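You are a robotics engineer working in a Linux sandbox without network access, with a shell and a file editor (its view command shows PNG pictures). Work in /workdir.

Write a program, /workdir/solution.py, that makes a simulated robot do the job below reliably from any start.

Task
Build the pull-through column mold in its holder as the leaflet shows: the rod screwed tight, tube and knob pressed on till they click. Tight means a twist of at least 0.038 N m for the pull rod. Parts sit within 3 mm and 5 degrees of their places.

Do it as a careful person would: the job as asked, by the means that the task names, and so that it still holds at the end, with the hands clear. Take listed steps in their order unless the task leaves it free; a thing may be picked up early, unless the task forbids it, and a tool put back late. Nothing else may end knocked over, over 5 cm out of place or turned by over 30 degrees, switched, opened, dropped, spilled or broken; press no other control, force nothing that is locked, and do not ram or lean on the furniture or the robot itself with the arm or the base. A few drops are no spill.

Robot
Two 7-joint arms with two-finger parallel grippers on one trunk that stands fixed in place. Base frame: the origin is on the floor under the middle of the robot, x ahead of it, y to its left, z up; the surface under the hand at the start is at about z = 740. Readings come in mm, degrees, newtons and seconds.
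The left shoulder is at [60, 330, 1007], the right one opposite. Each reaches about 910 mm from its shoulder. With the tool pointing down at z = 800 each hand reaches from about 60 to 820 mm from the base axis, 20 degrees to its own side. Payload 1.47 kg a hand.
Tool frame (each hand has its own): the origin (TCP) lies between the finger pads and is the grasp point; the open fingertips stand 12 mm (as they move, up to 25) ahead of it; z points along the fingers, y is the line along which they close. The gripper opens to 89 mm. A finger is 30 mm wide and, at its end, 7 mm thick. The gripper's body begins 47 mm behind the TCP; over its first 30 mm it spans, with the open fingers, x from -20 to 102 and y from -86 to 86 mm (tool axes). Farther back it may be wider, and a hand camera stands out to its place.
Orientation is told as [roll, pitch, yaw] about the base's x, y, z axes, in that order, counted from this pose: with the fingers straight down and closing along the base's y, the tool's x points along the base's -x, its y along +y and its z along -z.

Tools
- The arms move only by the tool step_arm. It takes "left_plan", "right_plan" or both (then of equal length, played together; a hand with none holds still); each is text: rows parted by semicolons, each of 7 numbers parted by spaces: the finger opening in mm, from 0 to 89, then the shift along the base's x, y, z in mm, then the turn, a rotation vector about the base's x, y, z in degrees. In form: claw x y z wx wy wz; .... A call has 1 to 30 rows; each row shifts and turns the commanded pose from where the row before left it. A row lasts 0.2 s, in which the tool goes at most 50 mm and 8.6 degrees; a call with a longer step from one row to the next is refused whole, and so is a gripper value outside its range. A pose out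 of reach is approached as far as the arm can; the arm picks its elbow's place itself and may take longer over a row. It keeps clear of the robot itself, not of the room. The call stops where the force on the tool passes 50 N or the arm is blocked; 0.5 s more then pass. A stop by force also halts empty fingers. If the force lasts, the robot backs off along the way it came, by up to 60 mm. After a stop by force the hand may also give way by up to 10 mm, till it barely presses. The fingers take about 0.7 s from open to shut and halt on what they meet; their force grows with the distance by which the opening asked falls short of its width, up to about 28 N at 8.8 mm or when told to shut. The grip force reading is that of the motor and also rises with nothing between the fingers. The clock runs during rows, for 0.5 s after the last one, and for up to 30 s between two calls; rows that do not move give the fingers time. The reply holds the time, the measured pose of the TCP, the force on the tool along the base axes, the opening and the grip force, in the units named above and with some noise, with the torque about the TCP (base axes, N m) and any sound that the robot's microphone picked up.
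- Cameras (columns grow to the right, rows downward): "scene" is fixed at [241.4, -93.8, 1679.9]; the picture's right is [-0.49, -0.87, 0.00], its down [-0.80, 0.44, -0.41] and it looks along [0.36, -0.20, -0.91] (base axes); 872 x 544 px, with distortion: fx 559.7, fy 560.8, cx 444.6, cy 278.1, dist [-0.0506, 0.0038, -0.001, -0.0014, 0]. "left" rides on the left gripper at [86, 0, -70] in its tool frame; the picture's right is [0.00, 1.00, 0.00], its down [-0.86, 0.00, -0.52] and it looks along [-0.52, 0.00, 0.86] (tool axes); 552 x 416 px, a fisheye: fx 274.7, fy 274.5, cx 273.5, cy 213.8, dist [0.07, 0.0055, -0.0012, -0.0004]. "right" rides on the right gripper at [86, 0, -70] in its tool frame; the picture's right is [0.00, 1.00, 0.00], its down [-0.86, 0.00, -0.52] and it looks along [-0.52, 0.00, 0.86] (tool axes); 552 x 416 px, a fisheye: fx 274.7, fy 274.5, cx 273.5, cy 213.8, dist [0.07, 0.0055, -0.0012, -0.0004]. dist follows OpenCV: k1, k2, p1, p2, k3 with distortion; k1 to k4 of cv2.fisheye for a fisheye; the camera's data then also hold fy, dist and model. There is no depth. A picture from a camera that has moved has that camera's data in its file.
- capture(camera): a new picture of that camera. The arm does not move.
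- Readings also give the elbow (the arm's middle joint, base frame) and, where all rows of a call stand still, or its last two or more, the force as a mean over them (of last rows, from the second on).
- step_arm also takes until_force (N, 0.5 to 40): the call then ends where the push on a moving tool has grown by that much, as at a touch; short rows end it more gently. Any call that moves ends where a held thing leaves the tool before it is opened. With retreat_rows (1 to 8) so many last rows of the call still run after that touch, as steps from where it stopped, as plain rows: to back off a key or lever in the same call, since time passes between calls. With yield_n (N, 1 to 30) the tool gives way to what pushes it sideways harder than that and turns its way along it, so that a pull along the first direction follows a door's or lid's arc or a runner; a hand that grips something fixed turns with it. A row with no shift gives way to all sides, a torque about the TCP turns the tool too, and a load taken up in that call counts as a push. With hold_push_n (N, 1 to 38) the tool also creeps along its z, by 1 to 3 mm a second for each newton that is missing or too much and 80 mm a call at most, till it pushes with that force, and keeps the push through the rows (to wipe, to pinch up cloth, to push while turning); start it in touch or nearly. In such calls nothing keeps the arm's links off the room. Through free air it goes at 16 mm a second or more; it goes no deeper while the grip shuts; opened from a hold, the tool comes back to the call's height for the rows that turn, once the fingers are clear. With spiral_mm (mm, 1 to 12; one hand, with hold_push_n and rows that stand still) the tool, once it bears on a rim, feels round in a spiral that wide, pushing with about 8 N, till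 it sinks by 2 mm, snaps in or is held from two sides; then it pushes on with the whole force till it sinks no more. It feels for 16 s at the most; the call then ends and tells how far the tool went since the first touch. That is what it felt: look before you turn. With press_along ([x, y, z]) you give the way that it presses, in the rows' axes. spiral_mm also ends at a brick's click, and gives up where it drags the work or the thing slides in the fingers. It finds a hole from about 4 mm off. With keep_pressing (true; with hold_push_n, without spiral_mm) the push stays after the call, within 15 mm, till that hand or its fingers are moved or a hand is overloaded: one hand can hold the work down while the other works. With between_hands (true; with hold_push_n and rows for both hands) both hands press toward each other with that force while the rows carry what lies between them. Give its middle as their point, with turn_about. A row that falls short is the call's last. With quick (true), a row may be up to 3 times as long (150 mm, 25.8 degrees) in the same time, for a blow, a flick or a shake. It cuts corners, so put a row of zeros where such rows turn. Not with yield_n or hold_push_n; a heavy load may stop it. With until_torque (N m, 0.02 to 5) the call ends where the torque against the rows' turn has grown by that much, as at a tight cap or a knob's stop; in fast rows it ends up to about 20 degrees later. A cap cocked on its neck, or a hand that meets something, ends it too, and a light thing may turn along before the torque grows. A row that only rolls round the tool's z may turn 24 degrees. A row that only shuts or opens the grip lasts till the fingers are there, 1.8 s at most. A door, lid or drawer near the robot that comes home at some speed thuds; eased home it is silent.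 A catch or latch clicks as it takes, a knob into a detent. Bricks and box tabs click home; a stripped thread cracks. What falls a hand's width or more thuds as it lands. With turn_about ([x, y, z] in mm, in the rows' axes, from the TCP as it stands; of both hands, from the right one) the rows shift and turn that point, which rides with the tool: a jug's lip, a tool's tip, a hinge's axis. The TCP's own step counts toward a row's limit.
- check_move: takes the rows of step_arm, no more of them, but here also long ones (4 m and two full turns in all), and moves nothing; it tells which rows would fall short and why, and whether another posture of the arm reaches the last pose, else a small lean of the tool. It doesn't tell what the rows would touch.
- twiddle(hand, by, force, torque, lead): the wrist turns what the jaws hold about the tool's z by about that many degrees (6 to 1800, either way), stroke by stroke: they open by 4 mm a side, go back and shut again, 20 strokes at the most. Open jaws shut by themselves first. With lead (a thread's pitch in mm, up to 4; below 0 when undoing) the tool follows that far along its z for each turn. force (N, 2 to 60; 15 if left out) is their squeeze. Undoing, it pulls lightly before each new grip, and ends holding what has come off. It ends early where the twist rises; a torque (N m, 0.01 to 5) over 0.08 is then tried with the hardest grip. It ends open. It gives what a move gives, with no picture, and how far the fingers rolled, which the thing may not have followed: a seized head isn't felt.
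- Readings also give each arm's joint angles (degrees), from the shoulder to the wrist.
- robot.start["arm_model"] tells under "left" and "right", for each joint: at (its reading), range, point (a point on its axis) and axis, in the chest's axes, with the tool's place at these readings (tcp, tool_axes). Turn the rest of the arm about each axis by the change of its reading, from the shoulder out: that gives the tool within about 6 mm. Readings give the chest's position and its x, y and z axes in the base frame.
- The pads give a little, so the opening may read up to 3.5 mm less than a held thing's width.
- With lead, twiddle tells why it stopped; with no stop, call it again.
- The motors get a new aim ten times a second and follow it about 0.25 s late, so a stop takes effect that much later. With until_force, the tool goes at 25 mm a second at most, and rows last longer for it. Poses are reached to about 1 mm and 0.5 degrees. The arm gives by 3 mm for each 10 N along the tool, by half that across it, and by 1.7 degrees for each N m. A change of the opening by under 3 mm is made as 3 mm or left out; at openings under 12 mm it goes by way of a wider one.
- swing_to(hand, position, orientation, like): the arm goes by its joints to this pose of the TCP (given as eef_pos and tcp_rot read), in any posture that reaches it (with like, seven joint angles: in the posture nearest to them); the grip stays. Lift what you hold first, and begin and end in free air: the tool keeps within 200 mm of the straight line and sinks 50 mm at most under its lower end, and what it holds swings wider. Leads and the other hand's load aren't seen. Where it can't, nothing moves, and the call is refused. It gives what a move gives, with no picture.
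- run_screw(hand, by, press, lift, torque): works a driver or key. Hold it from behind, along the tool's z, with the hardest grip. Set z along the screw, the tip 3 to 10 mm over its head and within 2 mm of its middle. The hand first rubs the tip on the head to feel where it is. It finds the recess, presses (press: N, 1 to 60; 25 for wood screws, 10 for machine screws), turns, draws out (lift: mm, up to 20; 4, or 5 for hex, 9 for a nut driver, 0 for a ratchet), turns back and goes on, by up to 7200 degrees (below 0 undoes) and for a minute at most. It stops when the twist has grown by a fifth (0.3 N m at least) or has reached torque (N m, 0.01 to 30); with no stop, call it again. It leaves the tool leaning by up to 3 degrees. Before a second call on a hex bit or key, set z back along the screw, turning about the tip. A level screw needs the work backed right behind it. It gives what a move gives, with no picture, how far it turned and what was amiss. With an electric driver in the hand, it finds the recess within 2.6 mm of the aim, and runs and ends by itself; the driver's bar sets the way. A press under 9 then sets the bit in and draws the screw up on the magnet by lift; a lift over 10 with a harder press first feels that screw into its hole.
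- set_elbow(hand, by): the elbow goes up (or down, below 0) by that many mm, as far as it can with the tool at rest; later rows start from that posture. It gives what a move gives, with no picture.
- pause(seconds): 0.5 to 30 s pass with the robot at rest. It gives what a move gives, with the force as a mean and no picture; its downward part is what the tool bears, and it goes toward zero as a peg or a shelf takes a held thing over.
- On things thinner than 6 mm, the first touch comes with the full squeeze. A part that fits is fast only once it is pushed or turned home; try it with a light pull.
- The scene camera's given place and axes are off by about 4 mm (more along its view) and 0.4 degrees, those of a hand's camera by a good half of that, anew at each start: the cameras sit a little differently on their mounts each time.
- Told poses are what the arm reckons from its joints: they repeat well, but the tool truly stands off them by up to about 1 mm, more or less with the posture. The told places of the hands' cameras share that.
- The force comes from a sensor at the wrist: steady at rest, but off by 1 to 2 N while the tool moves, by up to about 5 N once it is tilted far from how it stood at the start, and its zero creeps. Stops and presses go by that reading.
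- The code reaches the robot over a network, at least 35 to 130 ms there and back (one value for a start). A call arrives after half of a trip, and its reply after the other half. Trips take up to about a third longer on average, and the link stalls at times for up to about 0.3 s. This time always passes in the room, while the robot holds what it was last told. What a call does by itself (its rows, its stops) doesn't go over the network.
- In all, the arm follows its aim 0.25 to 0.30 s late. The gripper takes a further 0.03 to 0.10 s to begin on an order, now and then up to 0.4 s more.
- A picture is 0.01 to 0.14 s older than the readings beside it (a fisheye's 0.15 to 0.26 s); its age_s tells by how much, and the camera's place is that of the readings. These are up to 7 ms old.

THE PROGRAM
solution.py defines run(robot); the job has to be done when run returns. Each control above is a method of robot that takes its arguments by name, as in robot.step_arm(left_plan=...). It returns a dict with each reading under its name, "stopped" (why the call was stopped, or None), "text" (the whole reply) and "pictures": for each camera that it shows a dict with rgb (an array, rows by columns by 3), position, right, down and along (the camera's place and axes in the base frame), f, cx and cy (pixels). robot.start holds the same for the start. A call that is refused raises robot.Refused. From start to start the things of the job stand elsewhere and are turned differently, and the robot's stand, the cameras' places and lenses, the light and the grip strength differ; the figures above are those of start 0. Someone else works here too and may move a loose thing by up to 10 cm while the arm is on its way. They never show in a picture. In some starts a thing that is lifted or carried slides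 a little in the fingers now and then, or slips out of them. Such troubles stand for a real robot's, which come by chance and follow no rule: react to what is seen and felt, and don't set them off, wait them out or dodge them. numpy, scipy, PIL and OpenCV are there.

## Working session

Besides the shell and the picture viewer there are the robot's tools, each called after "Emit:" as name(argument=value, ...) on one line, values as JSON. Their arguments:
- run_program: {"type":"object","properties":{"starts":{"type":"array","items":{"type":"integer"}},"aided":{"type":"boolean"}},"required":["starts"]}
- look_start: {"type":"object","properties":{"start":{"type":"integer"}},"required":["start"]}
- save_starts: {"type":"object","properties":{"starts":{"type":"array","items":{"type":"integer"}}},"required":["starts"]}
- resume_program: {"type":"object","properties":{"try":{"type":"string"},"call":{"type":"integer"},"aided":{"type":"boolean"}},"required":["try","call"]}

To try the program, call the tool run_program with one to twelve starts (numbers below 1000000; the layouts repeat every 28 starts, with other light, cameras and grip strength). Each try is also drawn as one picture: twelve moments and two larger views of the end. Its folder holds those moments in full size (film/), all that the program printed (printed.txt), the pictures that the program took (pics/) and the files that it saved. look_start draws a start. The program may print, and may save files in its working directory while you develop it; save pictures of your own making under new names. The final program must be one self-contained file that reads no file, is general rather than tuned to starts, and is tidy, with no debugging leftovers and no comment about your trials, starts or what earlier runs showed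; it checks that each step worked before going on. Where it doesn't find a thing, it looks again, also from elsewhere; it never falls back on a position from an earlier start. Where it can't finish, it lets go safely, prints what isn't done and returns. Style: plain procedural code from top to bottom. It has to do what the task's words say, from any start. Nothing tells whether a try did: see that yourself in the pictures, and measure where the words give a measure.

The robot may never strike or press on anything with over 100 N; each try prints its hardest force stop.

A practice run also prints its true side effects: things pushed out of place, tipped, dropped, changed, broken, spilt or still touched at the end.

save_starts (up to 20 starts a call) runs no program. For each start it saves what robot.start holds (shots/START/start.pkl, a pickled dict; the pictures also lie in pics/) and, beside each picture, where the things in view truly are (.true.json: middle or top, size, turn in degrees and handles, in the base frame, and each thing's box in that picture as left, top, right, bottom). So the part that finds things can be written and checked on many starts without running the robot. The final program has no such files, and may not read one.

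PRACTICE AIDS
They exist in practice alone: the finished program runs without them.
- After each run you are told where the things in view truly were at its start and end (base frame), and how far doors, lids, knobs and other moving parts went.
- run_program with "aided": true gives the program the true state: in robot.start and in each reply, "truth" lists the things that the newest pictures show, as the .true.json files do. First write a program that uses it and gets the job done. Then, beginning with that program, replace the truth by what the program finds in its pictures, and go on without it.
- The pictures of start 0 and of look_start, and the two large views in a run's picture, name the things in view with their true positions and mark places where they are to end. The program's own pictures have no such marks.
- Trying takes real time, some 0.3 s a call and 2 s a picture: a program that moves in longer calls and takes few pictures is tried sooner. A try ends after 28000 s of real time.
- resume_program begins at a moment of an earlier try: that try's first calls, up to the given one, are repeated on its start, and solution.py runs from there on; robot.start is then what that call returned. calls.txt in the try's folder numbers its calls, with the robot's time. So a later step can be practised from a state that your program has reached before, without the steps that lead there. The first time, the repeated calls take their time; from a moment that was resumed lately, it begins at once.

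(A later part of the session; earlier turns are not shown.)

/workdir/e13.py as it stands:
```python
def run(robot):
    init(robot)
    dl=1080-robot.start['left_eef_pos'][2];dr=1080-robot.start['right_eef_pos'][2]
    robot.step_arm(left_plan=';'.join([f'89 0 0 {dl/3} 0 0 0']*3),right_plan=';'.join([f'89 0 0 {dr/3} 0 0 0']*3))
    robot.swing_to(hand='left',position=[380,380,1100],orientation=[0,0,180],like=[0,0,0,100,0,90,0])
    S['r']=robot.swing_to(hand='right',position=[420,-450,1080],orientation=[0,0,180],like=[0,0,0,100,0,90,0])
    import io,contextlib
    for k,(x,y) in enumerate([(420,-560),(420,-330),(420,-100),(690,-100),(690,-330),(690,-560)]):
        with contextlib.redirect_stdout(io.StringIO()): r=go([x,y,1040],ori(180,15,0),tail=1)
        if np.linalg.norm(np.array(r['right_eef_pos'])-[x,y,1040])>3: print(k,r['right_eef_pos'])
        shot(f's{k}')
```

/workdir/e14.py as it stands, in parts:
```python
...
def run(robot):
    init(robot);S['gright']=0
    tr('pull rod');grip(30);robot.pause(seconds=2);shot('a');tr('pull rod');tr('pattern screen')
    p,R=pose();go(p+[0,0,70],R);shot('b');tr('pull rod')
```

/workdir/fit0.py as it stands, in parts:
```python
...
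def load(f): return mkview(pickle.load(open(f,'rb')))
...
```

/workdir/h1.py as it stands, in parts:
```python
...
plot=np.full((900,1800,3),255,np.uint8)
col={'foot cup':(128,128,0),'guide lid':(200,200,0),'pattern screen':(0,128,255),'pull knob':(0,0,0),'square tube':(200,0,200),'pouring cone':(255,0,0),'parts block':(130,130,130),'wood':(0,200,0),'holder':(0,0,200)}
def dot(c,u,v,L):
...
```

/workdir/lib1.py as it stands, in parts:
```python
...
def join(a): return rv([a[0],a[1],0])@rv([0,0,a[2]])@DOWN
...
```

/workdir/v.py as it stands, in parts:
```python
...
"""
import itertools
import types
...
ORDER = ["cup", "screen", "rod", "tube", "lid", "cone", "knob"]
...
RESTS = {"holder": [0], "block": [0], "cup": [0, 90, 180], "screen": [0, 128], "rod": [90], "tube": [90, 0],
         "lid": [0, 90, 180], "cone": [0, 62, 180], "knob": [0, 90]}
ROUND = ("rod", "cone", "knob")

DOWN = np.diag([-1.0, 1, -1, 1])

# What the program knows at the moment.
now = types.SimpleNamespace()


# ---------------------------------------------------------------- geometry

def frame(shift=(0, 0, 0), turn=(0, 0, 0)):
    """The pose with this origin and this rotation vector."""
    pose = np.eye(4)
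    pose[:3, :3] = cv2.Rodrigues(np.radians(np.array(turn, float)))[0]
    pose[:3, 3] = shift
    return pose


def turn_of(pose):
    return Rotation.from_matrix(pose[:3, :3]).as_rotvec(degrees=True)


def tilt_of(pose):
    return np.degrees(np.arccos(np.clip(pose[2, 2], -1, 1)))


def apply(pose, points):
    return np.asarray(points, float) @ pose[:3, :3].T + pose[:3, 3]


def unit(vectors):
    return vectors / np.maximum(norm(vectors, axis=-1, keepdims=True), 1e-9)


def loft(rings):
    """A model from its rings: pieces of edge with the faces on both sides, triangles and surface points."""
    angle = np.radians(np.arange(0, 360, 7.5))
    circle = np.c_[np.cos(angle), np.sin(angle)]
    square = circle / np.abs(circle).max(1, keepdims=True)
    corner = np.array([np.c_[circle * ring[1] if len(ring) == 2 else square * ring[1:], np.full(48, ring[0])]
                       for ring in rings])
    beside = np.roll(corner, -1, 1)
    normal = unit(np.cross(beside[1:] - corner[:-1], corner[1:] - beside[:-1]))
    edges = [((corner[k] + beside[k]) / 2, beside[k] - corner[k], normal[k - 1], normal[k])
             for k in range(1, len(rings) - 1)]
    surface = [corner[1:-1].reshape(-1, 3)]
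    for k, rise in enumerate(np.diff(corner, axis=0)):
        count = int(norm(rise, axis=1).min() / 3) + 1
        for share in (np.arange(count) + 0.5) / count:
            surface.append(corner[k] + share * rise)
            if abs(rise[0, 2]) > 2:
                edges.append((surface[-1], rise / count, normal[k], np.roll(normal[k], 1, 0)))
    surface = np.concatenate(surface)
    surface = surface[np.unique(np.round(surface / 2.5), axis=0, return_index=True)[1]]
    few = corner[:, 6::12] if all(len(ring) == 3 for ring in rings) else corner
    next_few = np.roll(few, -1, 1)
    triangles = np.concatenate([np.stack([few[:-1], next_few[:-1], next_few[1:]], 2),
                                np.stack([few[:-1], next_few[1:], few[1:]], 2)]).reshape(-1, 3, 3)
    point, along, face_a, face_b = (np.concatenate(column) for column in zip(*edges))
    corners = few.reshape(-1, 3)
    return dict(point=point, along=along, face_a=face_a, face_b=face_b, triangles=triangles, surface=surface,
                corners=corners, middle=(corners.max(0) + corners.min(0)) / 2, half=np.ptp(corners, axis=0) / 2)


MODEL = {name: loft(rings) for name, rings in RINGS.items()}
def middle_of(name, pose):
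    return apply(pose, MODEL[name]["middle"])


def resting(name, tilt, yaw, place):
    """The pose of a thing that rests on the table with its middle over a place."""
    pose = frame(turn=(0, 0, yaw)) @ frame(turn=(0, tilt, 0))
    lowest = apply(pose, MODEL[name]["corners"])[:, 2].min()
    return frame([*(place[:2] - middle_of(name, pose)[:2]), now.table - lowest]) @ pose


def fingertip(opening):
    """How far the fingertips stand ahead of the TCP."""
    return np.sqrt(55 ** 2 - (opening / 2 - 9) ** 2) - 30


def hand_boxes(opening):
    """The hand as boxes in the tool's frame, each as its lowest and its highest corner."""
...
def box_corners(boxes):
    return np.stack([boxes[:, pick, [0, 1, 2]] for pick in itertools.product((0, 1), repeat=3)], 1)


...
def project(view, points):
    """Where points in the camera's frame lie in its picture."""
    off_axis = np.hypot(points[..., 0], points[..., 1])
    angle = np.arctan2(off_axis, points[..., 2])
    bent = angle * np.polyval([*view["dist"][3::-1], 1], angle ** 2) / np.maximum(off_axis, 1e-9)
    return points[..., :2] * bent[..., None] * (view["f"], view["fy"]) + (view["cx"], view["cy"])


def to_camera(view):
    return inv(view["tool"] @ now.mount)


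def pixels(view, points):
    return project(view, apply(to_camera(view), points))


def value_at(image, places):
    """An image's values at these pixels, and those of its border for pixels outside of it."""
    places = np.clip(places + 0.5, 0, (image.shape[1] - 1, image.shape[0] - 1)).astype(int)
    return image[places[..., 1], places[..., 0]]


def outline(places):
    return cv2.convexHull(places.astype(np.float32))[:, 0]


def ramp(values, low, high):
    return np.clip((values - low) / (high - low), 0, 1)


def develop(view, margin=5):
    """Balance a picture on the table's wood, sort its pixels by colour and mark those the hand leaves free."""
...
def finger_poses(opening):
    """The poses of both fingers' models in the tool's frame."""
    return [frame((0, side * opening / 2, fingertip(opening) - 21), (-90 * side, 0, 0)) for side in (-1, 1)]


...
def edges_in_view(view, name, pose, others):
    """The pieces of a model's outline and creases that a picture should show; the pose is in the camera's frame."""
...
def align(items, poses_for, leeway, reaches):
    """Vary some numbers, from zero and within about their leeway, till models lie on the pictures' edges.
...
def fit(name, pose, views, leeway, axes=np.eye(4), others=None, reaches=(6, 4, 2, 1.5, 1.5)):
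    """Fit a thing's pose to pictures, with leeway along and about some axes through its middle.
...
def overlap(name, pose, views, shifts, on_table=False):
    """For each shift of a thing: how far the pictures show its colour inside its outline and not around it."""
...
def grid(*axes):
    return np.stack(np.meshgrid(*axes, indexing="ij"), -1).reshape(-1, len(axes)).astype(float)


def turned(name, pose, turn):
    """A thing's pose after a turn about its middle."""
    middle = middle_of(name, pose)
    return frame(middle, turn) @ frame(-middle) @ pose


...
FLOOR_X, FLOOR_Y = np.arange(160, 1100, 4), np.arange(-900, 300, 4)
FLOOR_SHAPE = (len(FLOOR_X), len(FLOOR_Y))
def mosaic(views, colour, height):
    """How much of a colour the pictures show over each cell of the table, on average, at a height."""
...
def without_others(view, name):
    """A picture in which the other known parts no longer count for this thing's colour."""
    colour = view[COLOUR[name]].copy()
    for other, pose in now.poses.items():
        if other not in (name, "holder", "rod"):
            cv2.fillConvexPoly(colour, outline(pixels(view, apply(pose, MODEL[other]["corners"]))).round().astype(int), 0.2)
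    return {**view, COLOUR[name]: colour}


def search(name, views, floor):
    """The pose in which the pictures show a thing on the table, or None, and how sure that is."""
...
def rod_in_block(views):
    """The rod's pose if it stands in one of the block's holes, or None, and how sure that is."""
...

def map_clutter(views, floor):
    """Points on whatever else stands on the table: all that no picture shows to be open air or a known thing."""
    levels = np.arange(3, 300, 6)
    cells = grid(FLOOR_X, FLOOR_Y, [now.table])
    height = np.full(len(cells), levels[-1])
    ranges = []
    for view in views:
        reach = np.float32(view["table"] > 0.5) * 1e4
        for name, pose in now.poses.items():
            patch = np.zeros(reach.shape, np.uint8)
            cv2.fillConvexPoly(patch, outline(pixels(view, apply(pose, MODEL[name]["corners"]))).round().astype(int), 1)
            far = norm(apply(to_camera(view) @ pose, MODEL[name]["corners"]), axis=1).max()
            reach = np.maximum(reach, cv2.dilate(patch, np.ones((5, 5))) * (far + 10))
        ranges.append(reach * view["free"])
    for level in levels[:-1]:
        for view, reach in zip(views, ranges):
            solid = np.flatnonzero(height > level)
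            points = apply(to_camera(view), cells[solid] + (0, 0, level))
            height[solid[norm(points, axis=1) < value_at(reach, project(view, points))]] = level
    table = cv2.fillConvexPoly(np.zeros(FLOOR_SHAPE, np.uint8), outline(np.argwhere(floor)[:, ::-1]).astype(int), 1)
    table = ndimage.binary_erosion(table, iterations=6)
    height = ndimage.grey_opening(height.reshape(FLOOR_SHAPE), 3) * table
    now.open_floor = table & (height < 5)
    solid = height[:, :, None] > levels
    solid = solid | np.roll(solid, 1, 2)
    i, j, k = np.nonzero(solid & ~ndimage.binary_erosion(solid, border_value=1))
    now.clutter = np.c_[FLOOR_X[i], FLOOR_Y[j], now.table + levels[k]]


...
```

View /workdir/w/a.png

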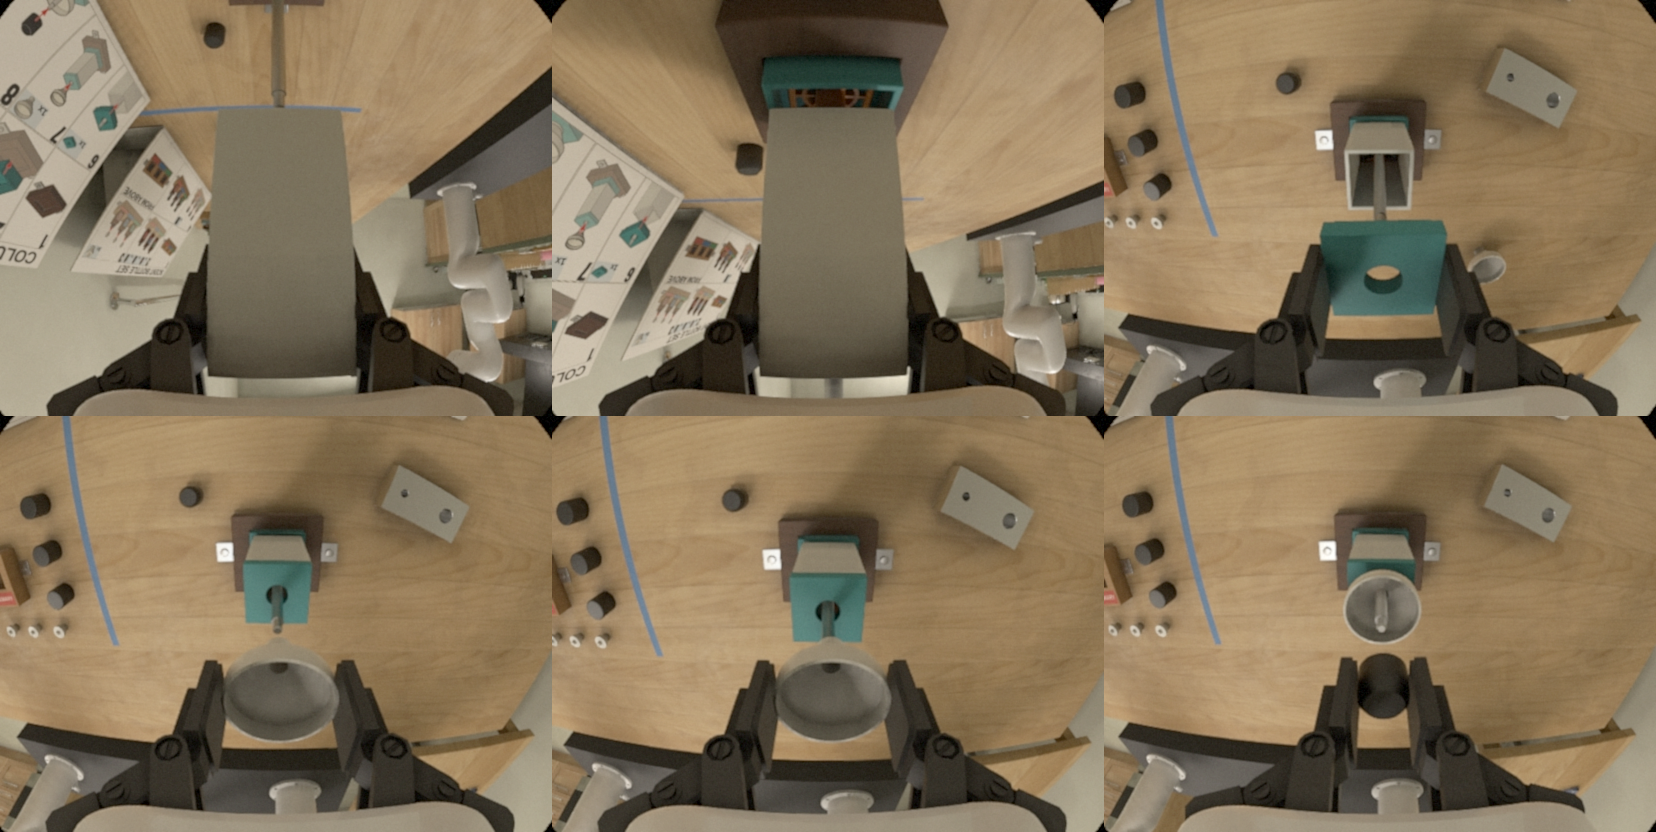

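```bash
cd /workdir; python - <<'E'
s=open('v.py').read()
s=s.replace("""            surface.append(corner[k] + share * rise)
            if abs(rise[0, 2]) > 2:
                edges.append((surface[-1], rise / count, normal[k], np.roll(normal[k], 1, 0)))
    surface = np.concatenate(surface)
""","""            surface.append(corner[k] + share * rise)
            if abs(rise[0, 2]) > 2:
                edges.append((surface[-1], rise / count, normal[k], np.roll(normal[k], 1, 0)))
    surface = np.concatenate([ring + share * (np.roll(ring, -1, 0) - ring) for share in (0, 0.33, 0.67) for ring in surface])
""").replace("    surface = [corner[1:-1].reshape(-1, 3)]\n","    surface = list(corner)\n")
s=s.replace("np.unique(np.round(surface / 2.5)","np.unique(np.round(surface / 3)")
a=s.index('def map_clutter');
s=s[:a]+'''def table_cells(views):
    """The cells of the table's top up to its near and its right edge, and those of them free of large things."""
    wood = ndimage.gaussian_filter(mosaic(views, "table", now.table), 2) > 0.5
    near = np.argmax(wood.mean(1) > 0.55)
    side = np.argmax(wood[near:near + 90].mean(0) > 0.55)
    table = np.zeros(FLOOR_SHAPE, bool)
    table[near + 3:, side + 3:] = True
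    patches, _ = ndimage.label(table & ~ndimage.grey_opening(~wood & table, 30))
    return table, patches == np.bincount(patches[patches > 0]).argmax()


def map_clutter(views, table):
    """Points on whatever else stands on the table: all that no picture shows to be open air or a known thing."""
    levels = np.arange(3, 290, 6)
    cells = grid(FLOOR_X, FLOOR_Y, [now.table])
    height = np.where(ndimage.binary_erosion(table, iterations=3), levels[-1], 0).ravel()
    ranges = []
    for view in views:
        reach = np.float32(view["table"] > 0.5) * 1e4
        for name, pose in now.poses.items():
            patch = np.zeros(reach.shape, np.uint8)
            cv2.fillConvexPoly(patch, silhouette(view, name, pose), 1)
            far = norm(apply(to_camera(view) @ pose, MODEL[name]["corners"]), axis=1).max()
            reach = np.maximum(reach, cv2.dilate(patch, np.ones((5, 5))) * (far + 10))
        ranges.append(reach * view["free"])
    for level in levels[:-1]:
        for view, reach in zip(views, ranges):
            solid = np.flatnonzero(height > level)
            points = apply(to_camera(view), cells[solid] + (0, 0, level))
            height[solid[norm(points, axis=1) < value_at(reach, project(view, points))]] = level
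    height = ndimage.grey_closing(ndimage.grey_opening(height.reshape(FLOOR_SHAPE), 3), 5)
    lean = 3 * FLOOR_X[:, None]  # the leaflets lean away, which no picture from the front can show
    height = np.minimum(height, np.minimum.accumulate(np.maximum(height, 30) - lean) + lean)
    now.open_floor = table & (height < 5)
    solid = height[:, :, None] > levels
    solid[:, :, 1:] |= solid[:, :, :-1]
    i, j, k = np.nonzero(solid & ~ndimage.binary_erosion(solid, border_value=1))
    now.clutter = np.c_[FLOOR_X[i], FLOOR_Y[j], now.table + levels[k]]


def wood_colour(views):
    """The usual colour of the table in some pictures."""
    colours = []
    for view in views:
        places = pixels(view, grid(range(400, 750, 12), range(-650, -50, 12), [now.table]))
        colours.append(value_at(view["rgb"], places[((places > 10) & (places < (540, 235))).all(1)]))
    return np.median(np.concatenate(colours), 0)


def calibrate(views):
    """Fit the camera's place on the hand, and the holder's on the table, to pictures of the holder and the fingers."""
    mount, holder = now.mount, now.poses["holder"]
    items = [(view, "holder", {}) for view in views] + [(view, "finger", {}) for view in views for _ in (0, 1)]

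    def corrected(numbers):
        return mount @ frame(numbers[:3], numbers[3:6]), frame(numbers[6:9]) @ holder @ frame(turn=(0, 0, numbers[9]))

    def poses_for(numbers):
        camera, pose = corrected(numbers)
        return ([inv(view["tool"] @ camera) @ pose for view in views]
                + [inv(camera) @ finger for view in views for finger in finger_poses(view["opening"])])

    numbers, lengths = align(items, poses_for, (4, 4, 4, 1, 1, 1, 10, 10, 10, 5), (12, 8, 5, 3, 2, 1.5, 1.5))
    now.mount, now.poses["holder"] = corrected(numbers)
    now.table = now.poses["holder"][2, 3]
    trace("calibrate", now.mount[:3, 3], numbers[3:6], now.poses["holder"][:3, 3], turn_of(now.poses["holder"])[2], lengths[:, 0] / (lengths.sum(1) + 1))
    return lengths[:, 0].sum() / (lengths.sum() + 1)
'''
s=s.replace("cv2.fillConvexPoly(colour, outline(pixels(view, apply(pose, MODEL[other][\"corners\"]))).round().astype(int), 0.2)","cv2.fillConvexPoly(colour, silhouette(view, other, pose), 0.2)")
s=s.replace('''def ramp(values''','''def silhouette(view, name, pose):
    return outline(pixels(view, apply(pose, MODEL[name]["corners"]))).round().astype(int)


def ramp(values''')
s=s.replace("DOWN = np.diag([-1.0, 1, -1, 1])\n","DOWN = np.diag([-1.0, 1, -1, 1])\nUP = np.array([0.0, 0, 1])\n")
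s=s.replace('''# What the program knows at the moment.
now = types.SimpleNamespace()
''','''# What the program knows at the moment.
now = types.SimpleNamespace()


class Mishap(Exception):
    """A step that did not go as planned."""
''')
open('v.py','w').write(s)
E
cat > p.py <<'E'


# ---------------------------------------------------------------- planning

SHOULDER = np.array([60.0, -330, 1007])
WIDE = 89
STAND_OFF = 65

# Each part's width, the opening that holds it and the one that is then read (cup and cone are soft), and its
# grips, the best first: the height on its axis at which the fingers point, and how far they reach beyond it.
Grip = collections.namedtuple("Grip", "width asked held spots")
GRIPS = {
    "cup": Grip(57.4, 48, 50, [(19, 7), (19, 4), (19, 1), (9, 5)]),
    "screen": Grip(15, 0, 14.6, [(15, 5), (15, 2)]),
    "rod": Grip(8, 0, 8, [(135, 18), (125, 8), (125, 1), (125, -3)]),
    "tube": Grip(50, 0, 50, [(72, 15), (72, 8), (88, 8), (55, 12)]),
    "lid": Grip(50, 0, 50.3, [(11, 4), (11, 2), (11, 0)]),
    "cone": Grip(51.4, 47, 50, [(39, 8), (39, 4), (39, 0)]),
    "knob": Grip(23.7, 0, 23.7, [(12, 6), (12, 2)]),
}

# The rims that each part passes on its way in, from the top down: the thing that bears the rim, the rim's
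# height on that thing, and how far the part then still sinks.
RIMS = {"cup": [("holder", 20, 10)], "screen": [("cup", 9, 4)], "rod": [("screen", 20, 4)],
        "tube": [("cup", 25, 15)], "lid": [("tube", 100, 6)], "cone": [("rod", 145, 55), ("lid", 16, 14)],
        "knob": [("rod", 155, 9)]}
# How far a part sinks beyond that when it is screwed or pressed home.
HOME = {"rod": 6, "tube": 1, "knob": 1}


def hand_pose(place, yaw=180, tilt=(0, 0)):
    return frame(place, (*tilt, 0)) @ frame(turn=(0, 0, yaw)) @ DOWN


def raised(pose, height):
    return frame(height * UP) @ pose


def backed(tool, distance=STAND_OFF):
    return tool @ frame(-distance * UP)


def yaw_of(pose):
    return np.degrees(np.arctan2(pose[1, 0] - pose[0, 1], pose[0, 0] + pose[1, 1]))


def bearing(tool):
    return np.degrees(np.arctan2(*(tool[:3, 3] - SHOULDER)[1::-1]))


def numbers_of(tool):
    """A tool pose as its place, its yaw within the wrist's range and its tilt."""
    tilt = unit(np.cross(tool[:3, 2], UP)) * tilt_of(tool @ DOWN)
    return np.r_[tool[:3, 3], (yaw_of(tool @ DOWN) - bearing(tool)) % 360 + bearing(tool), tilt[:2]]


def path_through(tools, step, turn=7):
    """Tool poses that lead from the first of some through the others, in even steps."""
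    path = [tools[0]]
    for start, end in itertools.pairwise(map(numbers_of, tools)):
        count = int(max(norm((end - start)[:3]) / step, norm((end - start)[3:]) / turn)) + 1
        path += [hand_pose(row[:3], row[3], row[4:]) for row in np.linspace(start, end, count + 1)[1:]]
    return path


def strain(tool):
    """How near a tool pose lies to a limit of the right arm: under 1 if it is safely within reach."""
    ahead = tool[:3, 2]
    forearm = flange = backed(tool, 246.6)[:3, 3] - SHOULDER
    for _ in range(3):
        outward = unit(forearm - forearm @ ahead * ahead)
        wrist = flange - 76.3 * outward
        line, length = unit(wrist), norm(wrist)
        droop = np.arccos(min((length ** 2 + 351.1 ** 2 - 297.7 ** 2) / (2 * length * 351.1), 1)) + np.radians(12.75)
        forearm = np.cos(droop) * line - np.sin(droop) * unit(UP - line[2] * line)
    bend, roll = np.degrees(np.arccos(np.clip((forearm @ ahead, outward @ tool[:3, 0]), -1, 1)))
    twist = abs(numbers_of(tool)[3] - bearing(tool) - 180)
    return max((length - 520) / 120, (68 - bend) / 50, roll / 160, twist / 140, (350 - norm(wrist[:2])) / 150,
               (260 - wrist[0]) / 150, tilt_of(tool @ DOWN) / 70)


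def surfaces(names):
    return np.concatenate([np.zeros((0, 3))] + [apply(now.poses[name], MODEL[name]["surface"]) for name in names])


def obstacles(*ignored):
    return np.r_[now.clutter, surfaces(name for name in now.poses if name not in ignored)]


def clearance(boxes, pose, points):
    """The least distance, up to 20 mm, from boxes in a pose's frame to some points."""
    points = apply(inv(pose), points)
    points = points[((points > boxes.min((0, 1)) - 20) & (points < boxes.max((0, 1)) + 20)).all(1)]
    return norm(np.maximum(np.maximum(boxes[:, :1] - points, points - boxes[:, 1:]), 0), axis=2).min(initial=20)


def headroom(boxes, pose):
    return apply(pose, box_corners(boxes))[..., 2].min() - now.table


def seat_pose(name, rim=-1):
    """Where a part comes to lie, upright under one of the rims that it passes."""
    base, height, depth = RIMS[name][rim]
    return frame(apply(now.poses[base], height * UP) - depth * UP, (0, 0, yaw_of(now.poses[base])))


def top_of_column():
    return max(apply(now.poses[name], MODEL[name]["corners"])[:, 2].max() for name in ["holder", *now.built])


def best_hand(name, grip, poses, lift, loose, fixed):
    """The best way to apply a grip to a part in one of some poses: its cost, the tool's pose and the opening.

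    The hand keeps well away from loose points, may come close to fixed ones, and can lift the part that far.
    """
    width, _, held, _ = GRIPS[name]
    options = []
    for pose, turn in itertools.product(poses, range(0, 360, 15 if name in ROUND else 90)):
        tool = pose @ frame(turn=(0, 0, turn)) @ grip
        if tool[2, 2] < -0.3 and headroom(hand_boxes(held), tool) > 1.5 and strain(tool) < 1:
            options.append((max(strain(tool), strain(backed(tool)), strain(raised(tool, lift))) ** 2, tool, pose))
    best = (np.inf, None, None)
    for cost, tool, pose in sorted(options, key=lambda option: option[0]):
        if cost >= min(best[0], 1):
            break
        own = np.r_[fixed, apply(pose, MODEL[name]["surface"])]
        if clearance(hand_boxes(held), tool, fixed) < 1.2:
            continue
        for play in (14, 7):
            swept = hand_boxes(width + play) - [STAND_OFF * UP, 0 * UP]
            if clearance(swept, tool, own) > 1.2:
                room = min(clearance(np.r_[swept, hand_boxes(held), hand_boxes(WIDE) - STAND_OFF * UP], tool, loose), 15)
                total = cost + 4 / max(room, 0.01) + 1.5 / play
                if room > 1.5 and total < best[0]:
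                    best = (total, tool, width + play)
    return best


def plan_move(name, goals, lift, ignored=()):
    """The best grip with which to take a part to one of some poses, or None."""
    pose, fixed = now.poses[name], ["holder", *now.built]
    starts = [pose, turned(name, pose, 180 * pose[:3, 0])] if name == "tube" else [pose]
    loose, fixed = obstacles(name, *fixed, *ignored), surfaces(fixed)
    grips = [(0.25 * rank + (pitch / 50) ** 2 + abs(pitch) / 60, frame(height * UP, (0, pitch, 0)) @ backed(DOWN, fingertip(GRIPS[name].held) - depth))
             for rank, (height, depth) in enumerate(GRIPS[name].spots) for pitch in range(-165, 181, 15)]
    best, plan = np.inf, None
    for cost, grip in sorted(grips, key=lambda option: option[0]):
        if cost + 0.75 < best:
            take_cost, take, opening = best_hand(name, grip, starts, 45, loose, fixed)
            if cost + take_cost + 0.37 < best:
                put_cost, put, release = best_hand(name, grip, goals, lift, loose, fixed)
                if cost + take_cost + put_cost < best:
                    best = cost + take_cost + put_cost
                    plan = types.SimpleNamespace(name=name, grip=grip, take=take, opening=opening, put=put, release=release)
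    trace("plan", name, best, plan and (numbers_of(plan.take), plan.opening, numbers_of(plan.put), plan.release, plan.grip[:3, 3]))
    return plan


def parking_place(name):
    """The most open place on the table that the hand reaches with ease."""
    floor = now.open_floor.copy()
    taken = surfaces(now.poses)
    floor[np.clip(np.searchsorted(FLOOR_X, taken[:, 0]), 0, len(FLOOR_X) - 1),
          np.clip(np.searchsorted(FLOOR_Y, taken[:, 1]), 0, len(FLOOR_Y) - 1)] = False
    cells = grid(FLOOR_X, FLOOR_Y)
    room = np.minimum(4 * ndimage.distance_transform_edt(floor).ravel(), 110)
    return cells[np.argmax(room - np.abs(norm(cells - SHOULDER[:2], axis=1) - 500) / 3 - np.abs(cells[:, 1] - SHOULDER[1]) / 10)]


def next_move(name):
    """The move that brings a part to its seat, or else one that turns it over or clears the way."""
    seat = seat_pose(name)
    lift = top_of_column() + 25 - seat[2, 3]
    plan = plan_move(name, [seat], lift)
    if plan:
        return plan, True
    moves = [(name, 0)]
    if tilt_of(now.poses[name]) > 100:
        moves.append((name, 90))
    for other in ORDER:
        if other in now.poses and other not in (name, "rod", *now.built) and plan_move(name, [seat], lift, [other]):
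            moves.insert(0, (other, min(RESTS[other], key=lambda tilt: abs(tilt - tilt_of(now.poses[other])))))
    for part, tilt in moves:
        plan = plan_move(part, [resting(part, tilt, yaw, parking_place(part)) for yaw in range(0, 360 if tilt else 1, 90)], 45)
        if plan:
            return plan, False
    raise Mishap(f"no grip reaches the {name}")


def route(goal):
    """Two tool poses by way of which the hand and its load get to a goal, as directly as leaves room."""
    points = obstacles(now.load)

    def room(tool):
        shapes = [(hand_boxes(now.opening), tool)]
        if now.load:
            model = MODEL[now.load]
            shapes.append((np.array([[model["middle"] - model["half"], model["middle"] + model["half"]]]), tool @ now.held))
        return min(min(clearance(boxes, pose, points), headroom(boxes, pose)) for boxes, pose in shapes)

    wanted = min(15, room(now.aim), room(goal)) - 1
    options = []
    for rise, pull in sorted(itertools.product((0, 30, 70, 120, 180, 250), (0, 50, 110)), key=sum):
        height = max(now.aim[2, 3], goal[2, 3], min(max(now.aim[2, 3], goal[2, 3]) + rise, 1080))
        vias = [frame((*pull * unit((SHOULDER - tool[:3, 3])[:2]), height - tool[2, 3])) @ tool for tool in (now.aim, goal)]
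        path = path_through([now.aim, *vias, goal], 25)[1:]
        options.append((min(min(room(tool), wanted + 200 * (1.05 - strain(tool))) for tool in path), vias))
        if options[-1][0] >= wanted:
            break
    trace("route", rise, pull, wanted, options[-1][0])
    return max(options, key=lambda option: option[0])[1]
E
sed -i 's/^import itertools/import collections\nimport itertools/' v.py
cat > t.py <<'E'


# ---------------------------------------------------------------- moving and looking

def note(reply):
    """Keep the readings of a reply, and tell why its call was stopped."""
    now.tool = frame(reply["right_eef_pos"], Rotation.from_euler("xyz", reply["right_tcp_rot"], degrees=True).as_rotvec(degrees=True)) @ DOWN
    now.opening, now.squeeze = reply["right_opening"], reply["right_grip_force"]
    now.force = np.array(reply["right_contact_force"], float)
    now.heard += str(reply.get("heard") or "")
    return reply["stopped"]


def holds(name):
    return abs(now.opening - GRIPS[name].held) < 3 and now.squeeze > 2.5


def send(rows, **options):
    """Play rows with the right hand; tells whether they were stopped."""
    stopped = None
    while rows and not stopped:
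        stopped = note(now.robot.step_arm(right_plan=";".join(rows[:30]), **options))
        rows = rows[30:]
    if stopped:
        now.aim = now.tool
    if now.load and not holds(now.load):
        name, now.load = now.load, None
        raise Mishap(f"the {name} has slipped from the fingers")
    return bool(stopped)


def move(*goals, step=45, pressing=False, **options):
    """Move the tool through some poses; tells whether it was stopped on the way."""
    rows = [" ".join(f"{number:.3f}" for number in (now.claw, *(end - start)[:3, 3], *turn_of(end @ inv(start))))
            for start, end in itertools.pairwise(path_through([now.aim, *goals], step))]
    now.aim = goals[-1]
    stopped = send(rows, **options)
    if not stopped and not pressing:
        aim, reached = numbers_of(now.aim), numbers_of(now.tool)
        aim += (reached - aim) * (0.25 if norm(reached - aim) < 2.5 else 1)
        now.aim = hand_pose(aim[:3], aim[3], aim[4:])
    return stopped


def grip(opening):
    if opening != now.claw:
        now.claw = opening
        send([f"{opening:.1f} 0 0 0 0 0 0"])


def travel(goal):
    """Take the hand to a pose in free air."""
    if move(*route(goal), goal):
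        raise Mishap("the hand was stopped on its way")
    for _ in range(2):
        if norm((now.tool - goal)[:3]) > 1.5:
            move(goal)
    if norm((now.tool - goal)[:3]) > 4:
        raise Mishap("the hand did not get where it should")


def creep(goal, force, step=5):
    """Move the tool in a line, but not against something; tells whether it got there."""
    return not (move(goal, step=step, until_force=force) and move(goal, step=1, until_force=force))


def look():
    """A picture from the hand at rest."""
    note(now.robot.pause(seconds=0.5))
    view = dict(now.robot.capture(camera="right")["pictures"]["right"], tool=now.tool, opening=now.opening)
    if now.wood is not None:
        develop(view)
    return view


def look_from(tools):
    views = []
    for tool in tools:
        travel(tool)
        views.append(look())
    return views


def survey(shift=0):
    """Pictures of the whole table from above."""
    places = [(480, -560), (480, -330), (480, -100), (690, -100), (690, -330), (690, -560)]
    return look_from(hand_pose((x - abs(shift), y + shift, now.table + 300), 180 + shift / 2, (0, -15)) for x, y in places)


def get_ready(robot):
    """Bring the left hand out of the way and the right one into its working posture."""
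    now.robot, now.heard, now.claw, now.load, now.wood = robot, "", WIDE, None, None
    now.table, now.poses, now.built, now.clutter = 740, {}, [], np.zeros((0, 3))
    note(robot.start)
    picture = robot.start["pictures"]["right"]
    axes = Rotation.from_matrix(np.transpose([picture[key] for key in ("right", "down", "along")]))
    now.mount = inv(now.tool) @ frame(picture["position"], axes.as_rotvec(degrees=True))
    robot.step_arm(**{f"{hand}_plan": ";".join([f"{WIDE} 0 0 {max(1080 - robot.start[hand + '_eef_pos'][2], 0) / 8:.1f} 0 0 0"] * 8)
                      for hand in ("left", "right")})
    for hand, place in (("left", [380, 380, 1100]), ("right", [420, -450, 1080])):
        note(robot.swing_to(hand=hand, position=place, orientation=[0, 0, 180], like=[0, 0, 0, 100, 0, 90, 0]))
    now.aim = now.tool


def find_holder(shift):
    """Find the holder and calibrate the camera on it; returns all pictures taken."""
    views = survey(shift)
    now.wood = wood_colour(views)
    for view in views:
        develop(view, 12)
    holder, sure = search("holder", views, table_cells(views)[1])
    if sure < 0.9:
        raise Mishap("the holder is not to be seen")
    views += look_from(hand_pose(holder[:3, 3] + (-15, 0, 205), yaw) for yaw in (90, 180, 270))
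    now.poses["holder"] = holder
    if min(calibrate(views) for _ in range(2)) < 0.45:
        del now.poses["holder"]
        raise Mishap("the pictures of the holder do not agree")
    for view in views:
        develop(view)
    return views


def near_seat(name, views):
    """The pose in which the pictures show a part in its seat or on a rim above it, and how sure that is."""
    heights = [0] + [depth for _, _, depth in RIMS[name]] + [-HOME[name]] * (name == "rod")
    fits = [fit(name, raised(seat_pose(name), height), views, (1, 1, 1, 1, 1, 1), reaches=(4, 3, 2, 1.5)) for height in heights]
    pose, share, evidence = max(fits, key=lambda result: result[1])
    trace("near_seat", name, (inv(seat_pose(name)) @ pose)[:3, 3], turn_of(inv(seat_pose(name)) @ pose), [f[1] for f in fits], evidence, overlap(name, pose, views, np.zeros((1, 3))))
    return pose, 2.2 * share


def take_stock(views):
    """Find the block and all parts that are not yet in place, and map everything else."""
    table, floor = table_cells(views)
    loose = [name for name in ("screen", "cup", "lid", "knob", "tube", "block", "cone", "rod") if name not in now.built]
    now.poses = {name: pose for name, pose in now.poses.items() if name not in loose}
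    for wanted in (1.2, 0.9):
        for name in loose:
            if name not in now.poses:
                finds = [rod_in_block(views) if name == "rod" else search(name, views, floor)]
                if name == ORDER[len(now.built)]:
                    finds.append(near_seat(name, views))
                pose, sure = max(finds, key=lambda find: find[1])
                trace("stock", name, sure, pose is not None and (middle_of(name, pose), tilt_of(pose), yaw_of(pose)))
                if sure > wanted:
                    now.poses[name] = pose
    map_clutter(views, table)


def inspect(name):
    """Look at a part in the column from two sides."""
    top = apply(seat_pose(name), 2 * MODEL[name]["middle"])
    place = (*top[:2], max(top[2] + 60, top_of_column() + 30))
    yaws = (180, 110) if numbers_of(now.aim)[3] > 150 else (110, 180)
    tools = [hand_pose(place, yaw) for yaw in yaws]
    while min(clearance(hand_boxes(WIDE), tool, obstacles()) for tool in tools) < 12:
        tools = [raised(tool, 20) for tool in tools]
    grip(WIDE)
    now.poses[name], sure = near_seat(name, look_from(tools))
    if sure < 0.9:
        del now.poses[name]
        raise Mishap(f"the {name} is not to be seen in its seat")


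def height_over_seat(name, pose):
    """How high a part stands over its seat, or infinity if it is beside it or askew."""
    off = inv(seat_pose(name)) @ pose
    return off[2, 3] if norm(off[:2, 3]) < 2.5 and tilt_of(off) < 4 else np.inf


# ---------------------------------------------------------------- handling the parts

def locate(name):
    """Look at a part from where the hand is; returns how it lies off the pose it was thought to have."""
    view, before = look(), now.poses[name]
    leeway = (2, 2, 0.3, 1, 1, 0.01) if name == "rod" else (3, 3, 0.3, 0.5, 0.5, 3)
    pose, share, evidence = fit(name, before, [view], leeway)
    trace("locate", name, middle_of(name, pose) - middle_of(name, before), turn_of(pose @ inv(before)), share, evidence, overlap(name, pose, [view], np.zeros((1, 3))))
    if share < 0.45:
        raise Mishap(f"the {name} is no longer where it was")
    now.poses[name] = pose
    return pose @ inv(before)


def reach_for(name, tool, opening):
    """Bring the open fingers round a part; returns the tool's pose."""
    grip(WIDE)
    travel(backed(tool))
    tool = locate(name) @ tool
    grip(opening)
    move(backed(tool, STAND_OFF - 10))
    if not creep(tool, 4):
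        trace("bump", (inv(tool) @ now.tool)[:3, 3], now.force)
        move(backed(tool), step=10)
        raise Mishap(f"the fingers met something on their way to the {name}")
    return tool


def pick_up(plan):
    name = plan.name
    reach_for(name, plan.take, plan.opening)
    pose = now.poses[name]
    if name == "tube" and (plan.take @ inv(plan.grip))[:3, 2] @ pose[:3, 2] < 0:
        pose = turned(name, pose, 180 * pose[:3, 0])
    grip(GRIPS[name].asked)
    trace("gripped", name, now.opening, now.squeeze, now.force, (inv(now.tool) @ pose @ frame(plan.grip[:3, 3] * UP))[:3, 3])
    if not holds(name):
        grip(plan.opening)
        move(backed(now.aim), step=10)
        raise Mishap(f"the fingers did not close on the {name}")
    now.load, now.held, now.taken = name, inv(now.tool) @ pose, now.tool
    del now.poses[name]
    if move(raised(now.aim, 45), step=5, until_force=15):
        raise Mishap(f"the {name} does not come free")


def sight_load(view, touching=None):
    """Measure the part in the fingers; it may be known to touch something with its underside at some height."""
    name = now.load
    pose = now.tool @ now.held
    axes = now.tool
    leeway = (2, 0.3, 1, 0.5, 2, 0.5)
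    if touching is not None:
        pose, axes, leeway = raised(pose, touching - pose[2, 3]), np.eye(4), (2, 2, 0.03, 1, 1, 1)
    pose, share, evidence = fit(name, pose, [view], leeway, axes)
    trace("load", name, (inv(now.tool) @ pose - now.held)[:3, 3], turn_of(inv(now.tool) @ pose @ inv(now.held)), share, evidence)
    now.held = inv(now.tool) @ pose


def sight_base(view, name):
    """Measure the thing that bears a rim, in the same picture as the part in the fingers."""
    others = {**now.poses, now.load: now.tool @ now.held}
    pose, share, evidence = fit(name, now.poses[name], [view], (0.15, 0.15, 0.1, 0.05, 0.05, 0.2), others=others, reaches=(3, 2, 1.5))
    trace("base", name, (pose - now.poses[name])[:3, 3], turn_of(pose @ inv(now.poses[name])), share, evidence)
    if share > 0.45:
        now.poses[name] = pose


def tool_for(goal, tool):
    """The tool's pose, near a given one, in which the part in the fingers has a pose or one just like it."""
    turn = yaw_of(inv(goal) @ tool @ now.held)
    return goal @ frame(turn=(0, 0, turn if now.load in ROUND else 90 * round(turn / 90))) @ inv(now.held)


def let_go(opening):
    name, now.load = now.load, None
    now.poses[name] = now.tool @ now.held
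    grip(opening)
    move(backed(now.aim), step=15)


def set_down(tool, opening):
    """Put the part in the fingers on the table, about as it is with the tool in some pose."""
    goal = tool @ now.held
    travel(raised(tool, 35))
    sight_load(look())
    tool = tool_for(goal, tool)
    move(raised(tool, 12), step=5)
    creep(raised(tool, -5), 3, 1)
    let_go(opening)


def feel_in(plan):
    """Bring the part in the fingers over its seat and try it there, lightly, till it goes in."""
    name = plan.name
    travel(raised(tool_for(seat_pose(name), plan.put), top_of_column() + 25 - seat_pose(name)[2, 3]))
    depths = np.array([depth for _, _, depth in RIMS[name]])
    touched, misses = False, [0] * len(depths)
    while sum(misses) < 30:
        view = look()
        sight_load(view)
        height = (now.tool @ now.held - seat_pose(name))[2, 3]
        rim = max(np.count_nonzero(depths > height + 2.5) - (height < depths[-1] - 2.5) * 1, 0)
        rim = min(rim, len(depths) - 1)
        if touched and height < min(depths[-1] / 2, 2.5):
            trace("seated", name, height, misses, now.force)
            return
        if touched and abs(height - depths[rim]) < 2.5:
            sight_load(view, seat_pose(name, rim)[2, 3] + depths[rim])
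        sight_base(view, RIMS[name][rim][0])
        seat = seat_pose(name, rim)
        off = inv(seat) @ now.tool @ now.held
        trace("feel", name, touched, height, off[:2, 3], off[:2, 2] * 57.3, (yaw_of(off) + 45) % 90 - 45, now.force, (now.tool - now.aim)[:3, 3])
        misses[rim] += touched
        count = max(misses[rim] - 1, 0)
        tool = tool_for(frame(0.3 * np.sqrt(count) * np.array([np.cos(2.4 * count), np.sin(2.4 * count), 0])) @ seat, now.tool)
        if height > depths[rim] + 40:
            move(raised(tool, height))
            touched = not creep(raised(tool, depths[rim] + 15), 3)
        else:
            move(*([raised(now.aim, 2)] if touched else []), raised(tool, height + 2 * touched))
            if height > depths[rim] + 6:
                move(raised(tool, depths[rim] + 4), step=3, until_force=3)
            touched = move(raised(tool, -4), step=1, until_force=3)
    raise Mishap(f"the {name} does not go into its seat")


def bring(name):
    """Bring a part into its seat."""
    for _ in range(5):
        if name not in now.poses:
            raise Mishap(f"the {name} is not to be seen")
        if height_over_seat(name, now.poses[name]) < 2:
            return
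        plan, to_seat = next_move(name)
        pick_up(plan)
        if to_seat:
            feel_in(plan)
            let_go(plan.release)
            inspect(name)
        else:
            set_down(tool_for(plan.put @ inv(plan.grip), plan.put), plan.release)
            grip(WIDE)
            take_stock(survey())
    raise Mishap(f"the {name} does not stay in its seat")


def screw_tight():
    """Turn the rod into the screen's hub till it resists well over the twist asked for."""
    top = apply(now.poses["rod"], 155 * UP)
    reach_for("rod", hand_pose(top + (fingertip(8) - 30) * UP), 24)
    for _ in range(6):
        reply = now.robot.twiddle(hand="right", by=1800, lead=1, torque=0.06)
        tight = "twist" in (note(reply) or "") and abs(reply["fingers rolled"]) < 120
        trace("twiddle", reply["stopped"], reply["fingers rolled"], numbers_of(now.tool))
        if tight:
            break
    now.aim, now.claw = now.tool, now.opening
    grip(24)
    move(backed(now.aim), step=15)
    inspect("rod")
    if not tight or height_over_seat("rod", now.poses["rod"]) > 2 - HOME["rod"]:
        raise Mishap("the rod is not screwed tight")


def press_home(name):
    """Press on a part with the fingertips, step by step and without drifting aside, till it clicks."""
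    pose, opening = now.poses[name], 39 if name == "tube" else 0
    tool = hand_pose(apply(pose, 2 * MODEL[name]["middle"]) + fingertip(opening) * UP,
                     180 + ((yaw_of(pose) + 45) % 90 - 45) * (name == "tube"))
    travel(raised(tool, STAND_OFF))
    grip(opening)
    move(raised(tool, 5), step=10)
    move(raised(tool, -5), step=1, until_force=3)
    start, aim = numbers_of(now.tool), numbers_of(now.aim)
    rest = now.aim
    for _ in range(16):
        trace("press", name, numbers_of(now.tool) - start, now.force, now.heard)
        if "snap" in now.heard or now.force[2] > 41:
            break
        drift = numbers_of(now.tool) - start
        aim -= drift * (1, 1, 0, 0, 1, 1) + (0, 0, 1.4, 0, 0, 0)
        if move(hand_pose(aim[:3], aim[3], aim[4:]), pressing=True):
            break
    move(rest, raised(rest, STAND_OFF), step=5)
    inspect(name)
    if "snap" not in now.heard or height_over_seat(name, now.poses[name]) > 2:
        raise Mishap(f"the {name} has not clicked home")


def recover():
    """Get the hand free and empty after a mishap."""
    if now.load:
        move(raised(now.aim, max(top_of_column() + 25 - (now.tool @ now.held)[2, 3], 0)), step=10)
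        set_down(now.taken, GRIPS[now.load].width + 10)
    grip(WIDE)


def run(robot):
    get_ready(robot)
    mishaps = 0
    while len(now.built) < len(ORDER) and mishaps < 3:
        try:
            recover()
            shift = (0, 50, -50)[mishaps % 3]
            take_stock(survey(shift) if "holder" in now.poses else find_holder(shift))
            for name in ORDER[len(now.built):]:
                now.heard = ""
                bring(name)
                if name == "rod":
                    screw_tight()
                elif name in HOME and "snap" not in now.heard:
                    press_home(name)
                now.built.append(name)
        except (Mishap, robot.Refused) as mishap:
            print(f"Mishap: {mishap}.")
            trace("MISHAP", mishap)
            mishaps += 1
    move(raised(now.aim, max(now.table + 300 - now.aim[2, 3], 0)))
    if len(now.built) < len(ORDER):
        print("Not in place:", ", ".join(ORDER[len(now.built):]))
    else:
        print("The column mold is built.")
E
cat > dev.py <<'E'


import pickle, time, traceback
np.set_printoptions(precision=2, suppress=True, linewidth=250)
LOG = []
def fmt(a):
    if isinstance(a, (float, np.floating)): return '%.2f' % a
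    if isinstance(a, np.ndarray): return '[' + ' '.join('%.2f' % x for x in a.ravel()) + ']'
    if isinstance(a, (list, tuple)): return '(' + ' '.join(map(fmt, a)) + ')'
    return str(a)
def trace(*a):
    line = '%d ' % getattr(getattr(now, 'robot', None), 'n', 0) + ' '.join(map(fmt, a))
    with open('log.txt', 'a') as f: f.write(line + '\n')
class Rec:
    def __init__(s, robot):
        s.r = robot; s.start = robot.start; s.Refused = robot.Refused; s.n = 0
        s.f = open('rec.pkl', 'wb'); pickle.dump(('start', {}, dict(robot.start)), s.f)
    def __getattr__(s, k):
        def call(**kw):
            r = getattr(s.r, k)(**kw); s.n += 1
            pickle.dump((k, kw, dict(r)), s.f); s.f.flush()
            if r.get('stopped') and 'changed by' not in r['stopped']: trace('STOP', r['stopped'][:150])
            if r.get('heard'): trace('HEARD', r['heard'])
            return r
        return call
_run = run
def run(robot):
    try: _run(Rec(robot))
    except Exception: print(traceback.format_exc()[-900:])
E
cat > off.py <<'E'
import pickle,sys,time,glob,os
for _f in 'vpt': exec(compile(open(f'/workdir/{_f}.py').read(),_f+'.py','exec'))
np.set_printoptions(precision=2,suppress=True,linewidth=200)
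def fmt(a):
    if isinstance(a,(float,np.floating)): return '%.2f'%a
    if isinstance(a,np.ndarray): return '['+' '.join('%.2f'%x for x in a.ravel())+']'
    if isinstance(a,(list,tuple)): return '('+' '.join(map(fmt,a))+')'
    return str(a)
SHOW=set()
def trace(*a):
    if a[0] in SHOW or 'all' in SHOW: print(getattr(getattr(now,'robot',None),'n',0),*map(fmt,a))
TN={'cup':'foot cup','lid':'guide lid','screen':'pattern screen','knob':'pull knob','tube':'square tube','cone':'pouring cone','block':'parts block','rod':'pull rod'}
def loadview(f):
    p=pickle.load(open(f,'rb'));T=np.eye(4);T[:3,:3]=p['tcp'][1];T[:3,3]=p['tcp'][0]
    C=np.eye(4);C[:3,:3]=Rotation.from_matrix(np.array([p['right'],p['down'],p['along']]).T).as_matrix();C[:3,3]=p['position']
    p['tool']=T;p['cam']=C;p.setdefault('opening',88.8);return p
def setup(V,margin=12):
    now.mount=inv(V[0]['tool'])@V[0]['cam'];now.table=740;now.poses={};now.built=[];now.load=None
    now.wood=wood_colour(V)
    for v in V: develop(v,margin)
def truth(V):
    T={}
    for v in V:
        for t in (v['truth']['things'] if isinstance(v['truth'],dict) else v['truth']): T[t['name']]=t
    return T
def classes(v):
    im=sum(v[k][...,None]*np.array(c) for k,c in dict(teal=(255,255,0),orange=(0,128,255),brown=(0,0,200),black=(200,0,200),pale=(255,255,255),table=(0,110,0)).items())
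    return np.clip(im*(.4+.6*v['free'][...,None]),0,255).astype(np.uint8)
def bright(v): return np.clip((np.maximum(v['image'],0)/230.)**.7*255,0,255).astype(np.uint8)[:,:,::-1].copy()
def overlay(v,poses,z=1,c=None,half=None,others=None):
    if c is None: M=np.array([[z,0,0],[0,z,0.]]);size=(int(552*z),int(416*z))
    else: z=200/half;M=np.array([[z,0,200-z*c[0]],[0,z,200-z*c[1]]]);size=(400,400)
    im=cv2.warpAffine(bright(v),M,size,flags=cv2.INTER_CUBIC)
    for n,T in (poses.items() if isinstance(poses,dict) else poses):
        P=to_camera(v)@T;pt,_=edges_in_view(v,n,P,{k:w for k,w in (others if others is not None else now.poses).items() if k!=n})
        for u in project(v,apply(P,pt)): cv2.circle(im,tuple(np.round((M[:,:2]@u+M[:,2])*16).astype(int)),10,(0,0,255),-1,cv2.LINE_AA,4)
    return im
def sheet(ims,f='/workdir/w/a.png',n=3):
    ims=list(ims)
    while len(ims)%n: ims.append(ims[0]*0)
    cv2.imwrite(f,np.vstack([np.hstack(ims[k:k+n]) for k in range(0,len(ims),n)]))
def topmap(z=1.4):
    im=np.zeros((*FLOOR_SHAPE,3),np.uint8);im[now.open_floor]=(0,70,0)
    C=now.clutter[np.argsort(now.clutter[:,2])];im[((C[:,0]-160)//4).astype(int),((C[:,1]+900)//4).astype(int)]=cv2.applyColorMap(np.clip((C[:,2]-740)*2,0,255).astype(np.uint8)[None],cv2.COLORMAP_JET)[0]
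    C=surfaces(now.poses);im[((C[:,0]-160)//4).astype(int),((C[:,1]+900)//4).astype(int)]=160
    return cv2.resize(im[::-1,::-1],None,fx=z,fy=z)
E
cat > h3.py <<'E'
from off import *
ims=[];W={};SHOW.add('calibrate')
for d in sorted(glob.glob('runs/017*')):
    V=[loadview(f'{d}/s{k}.pkl') for k in range(6)];setup(V);T=truth(V);t0=time.time()
    now.poses['holder'],s=search('holder',V,table_cells(V)[1])
    SHOW.clear();calibrate(V);SHOW.add('calibrate');q=calibrate(V)
    for v in V: develop(v)
    take_stock(V)
    print(d[8:],round(time.time()-t0),'%.2f %.2f'%(s,q),*['%s %s'%(n,'%.0f'%norm(middle_of(n,now.poses[n])-T[TN[n]]['centre']) if n in now.poses else 'NONE') for n in TN],len(now.clutter))
    ims.append(topmap())
    W[d[14:]]=dict(poses=now.poses,clutter=now.clutter,open_floor=now.open_floor,table=now.table)
sheet(ims,n=4);pickle.dump(W,open('w/worlds.pkl','wb'))
E
python h3.py 2>&1 | cut -c1-200
```

```text
0 calibrate [85.88 -0.93 -73.07] [0.00 -0.01 -0.00] [587.59 -279.58 738.25] -0.01 [0.92 0.89 0.95 0.96 0.92 0.92 0.81 0.82 0.80 0.74 0.86 0.74 0.81 0.70 0.83 0.86 0.76 0.82]
Traceback (most recent call last):
  File "/workdir/h3.py", line 8, in <module>
    take_stock(V)
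    ~~~~~~~~~~^^^
  File "t.py", line 143, in take_stock
    finds.append(near_seat(name, views))
                 ~~~~~~~~~^^^^^^^^^^^^^
  File "t.py", line 126, in near_seat
    heights = [0] + [depth for _, _, depth in RIMS[name]] + [-HOME[name]] * (name == "rod")
                                                              ~~~~^^^^^^
KeyError: 'cup'
```

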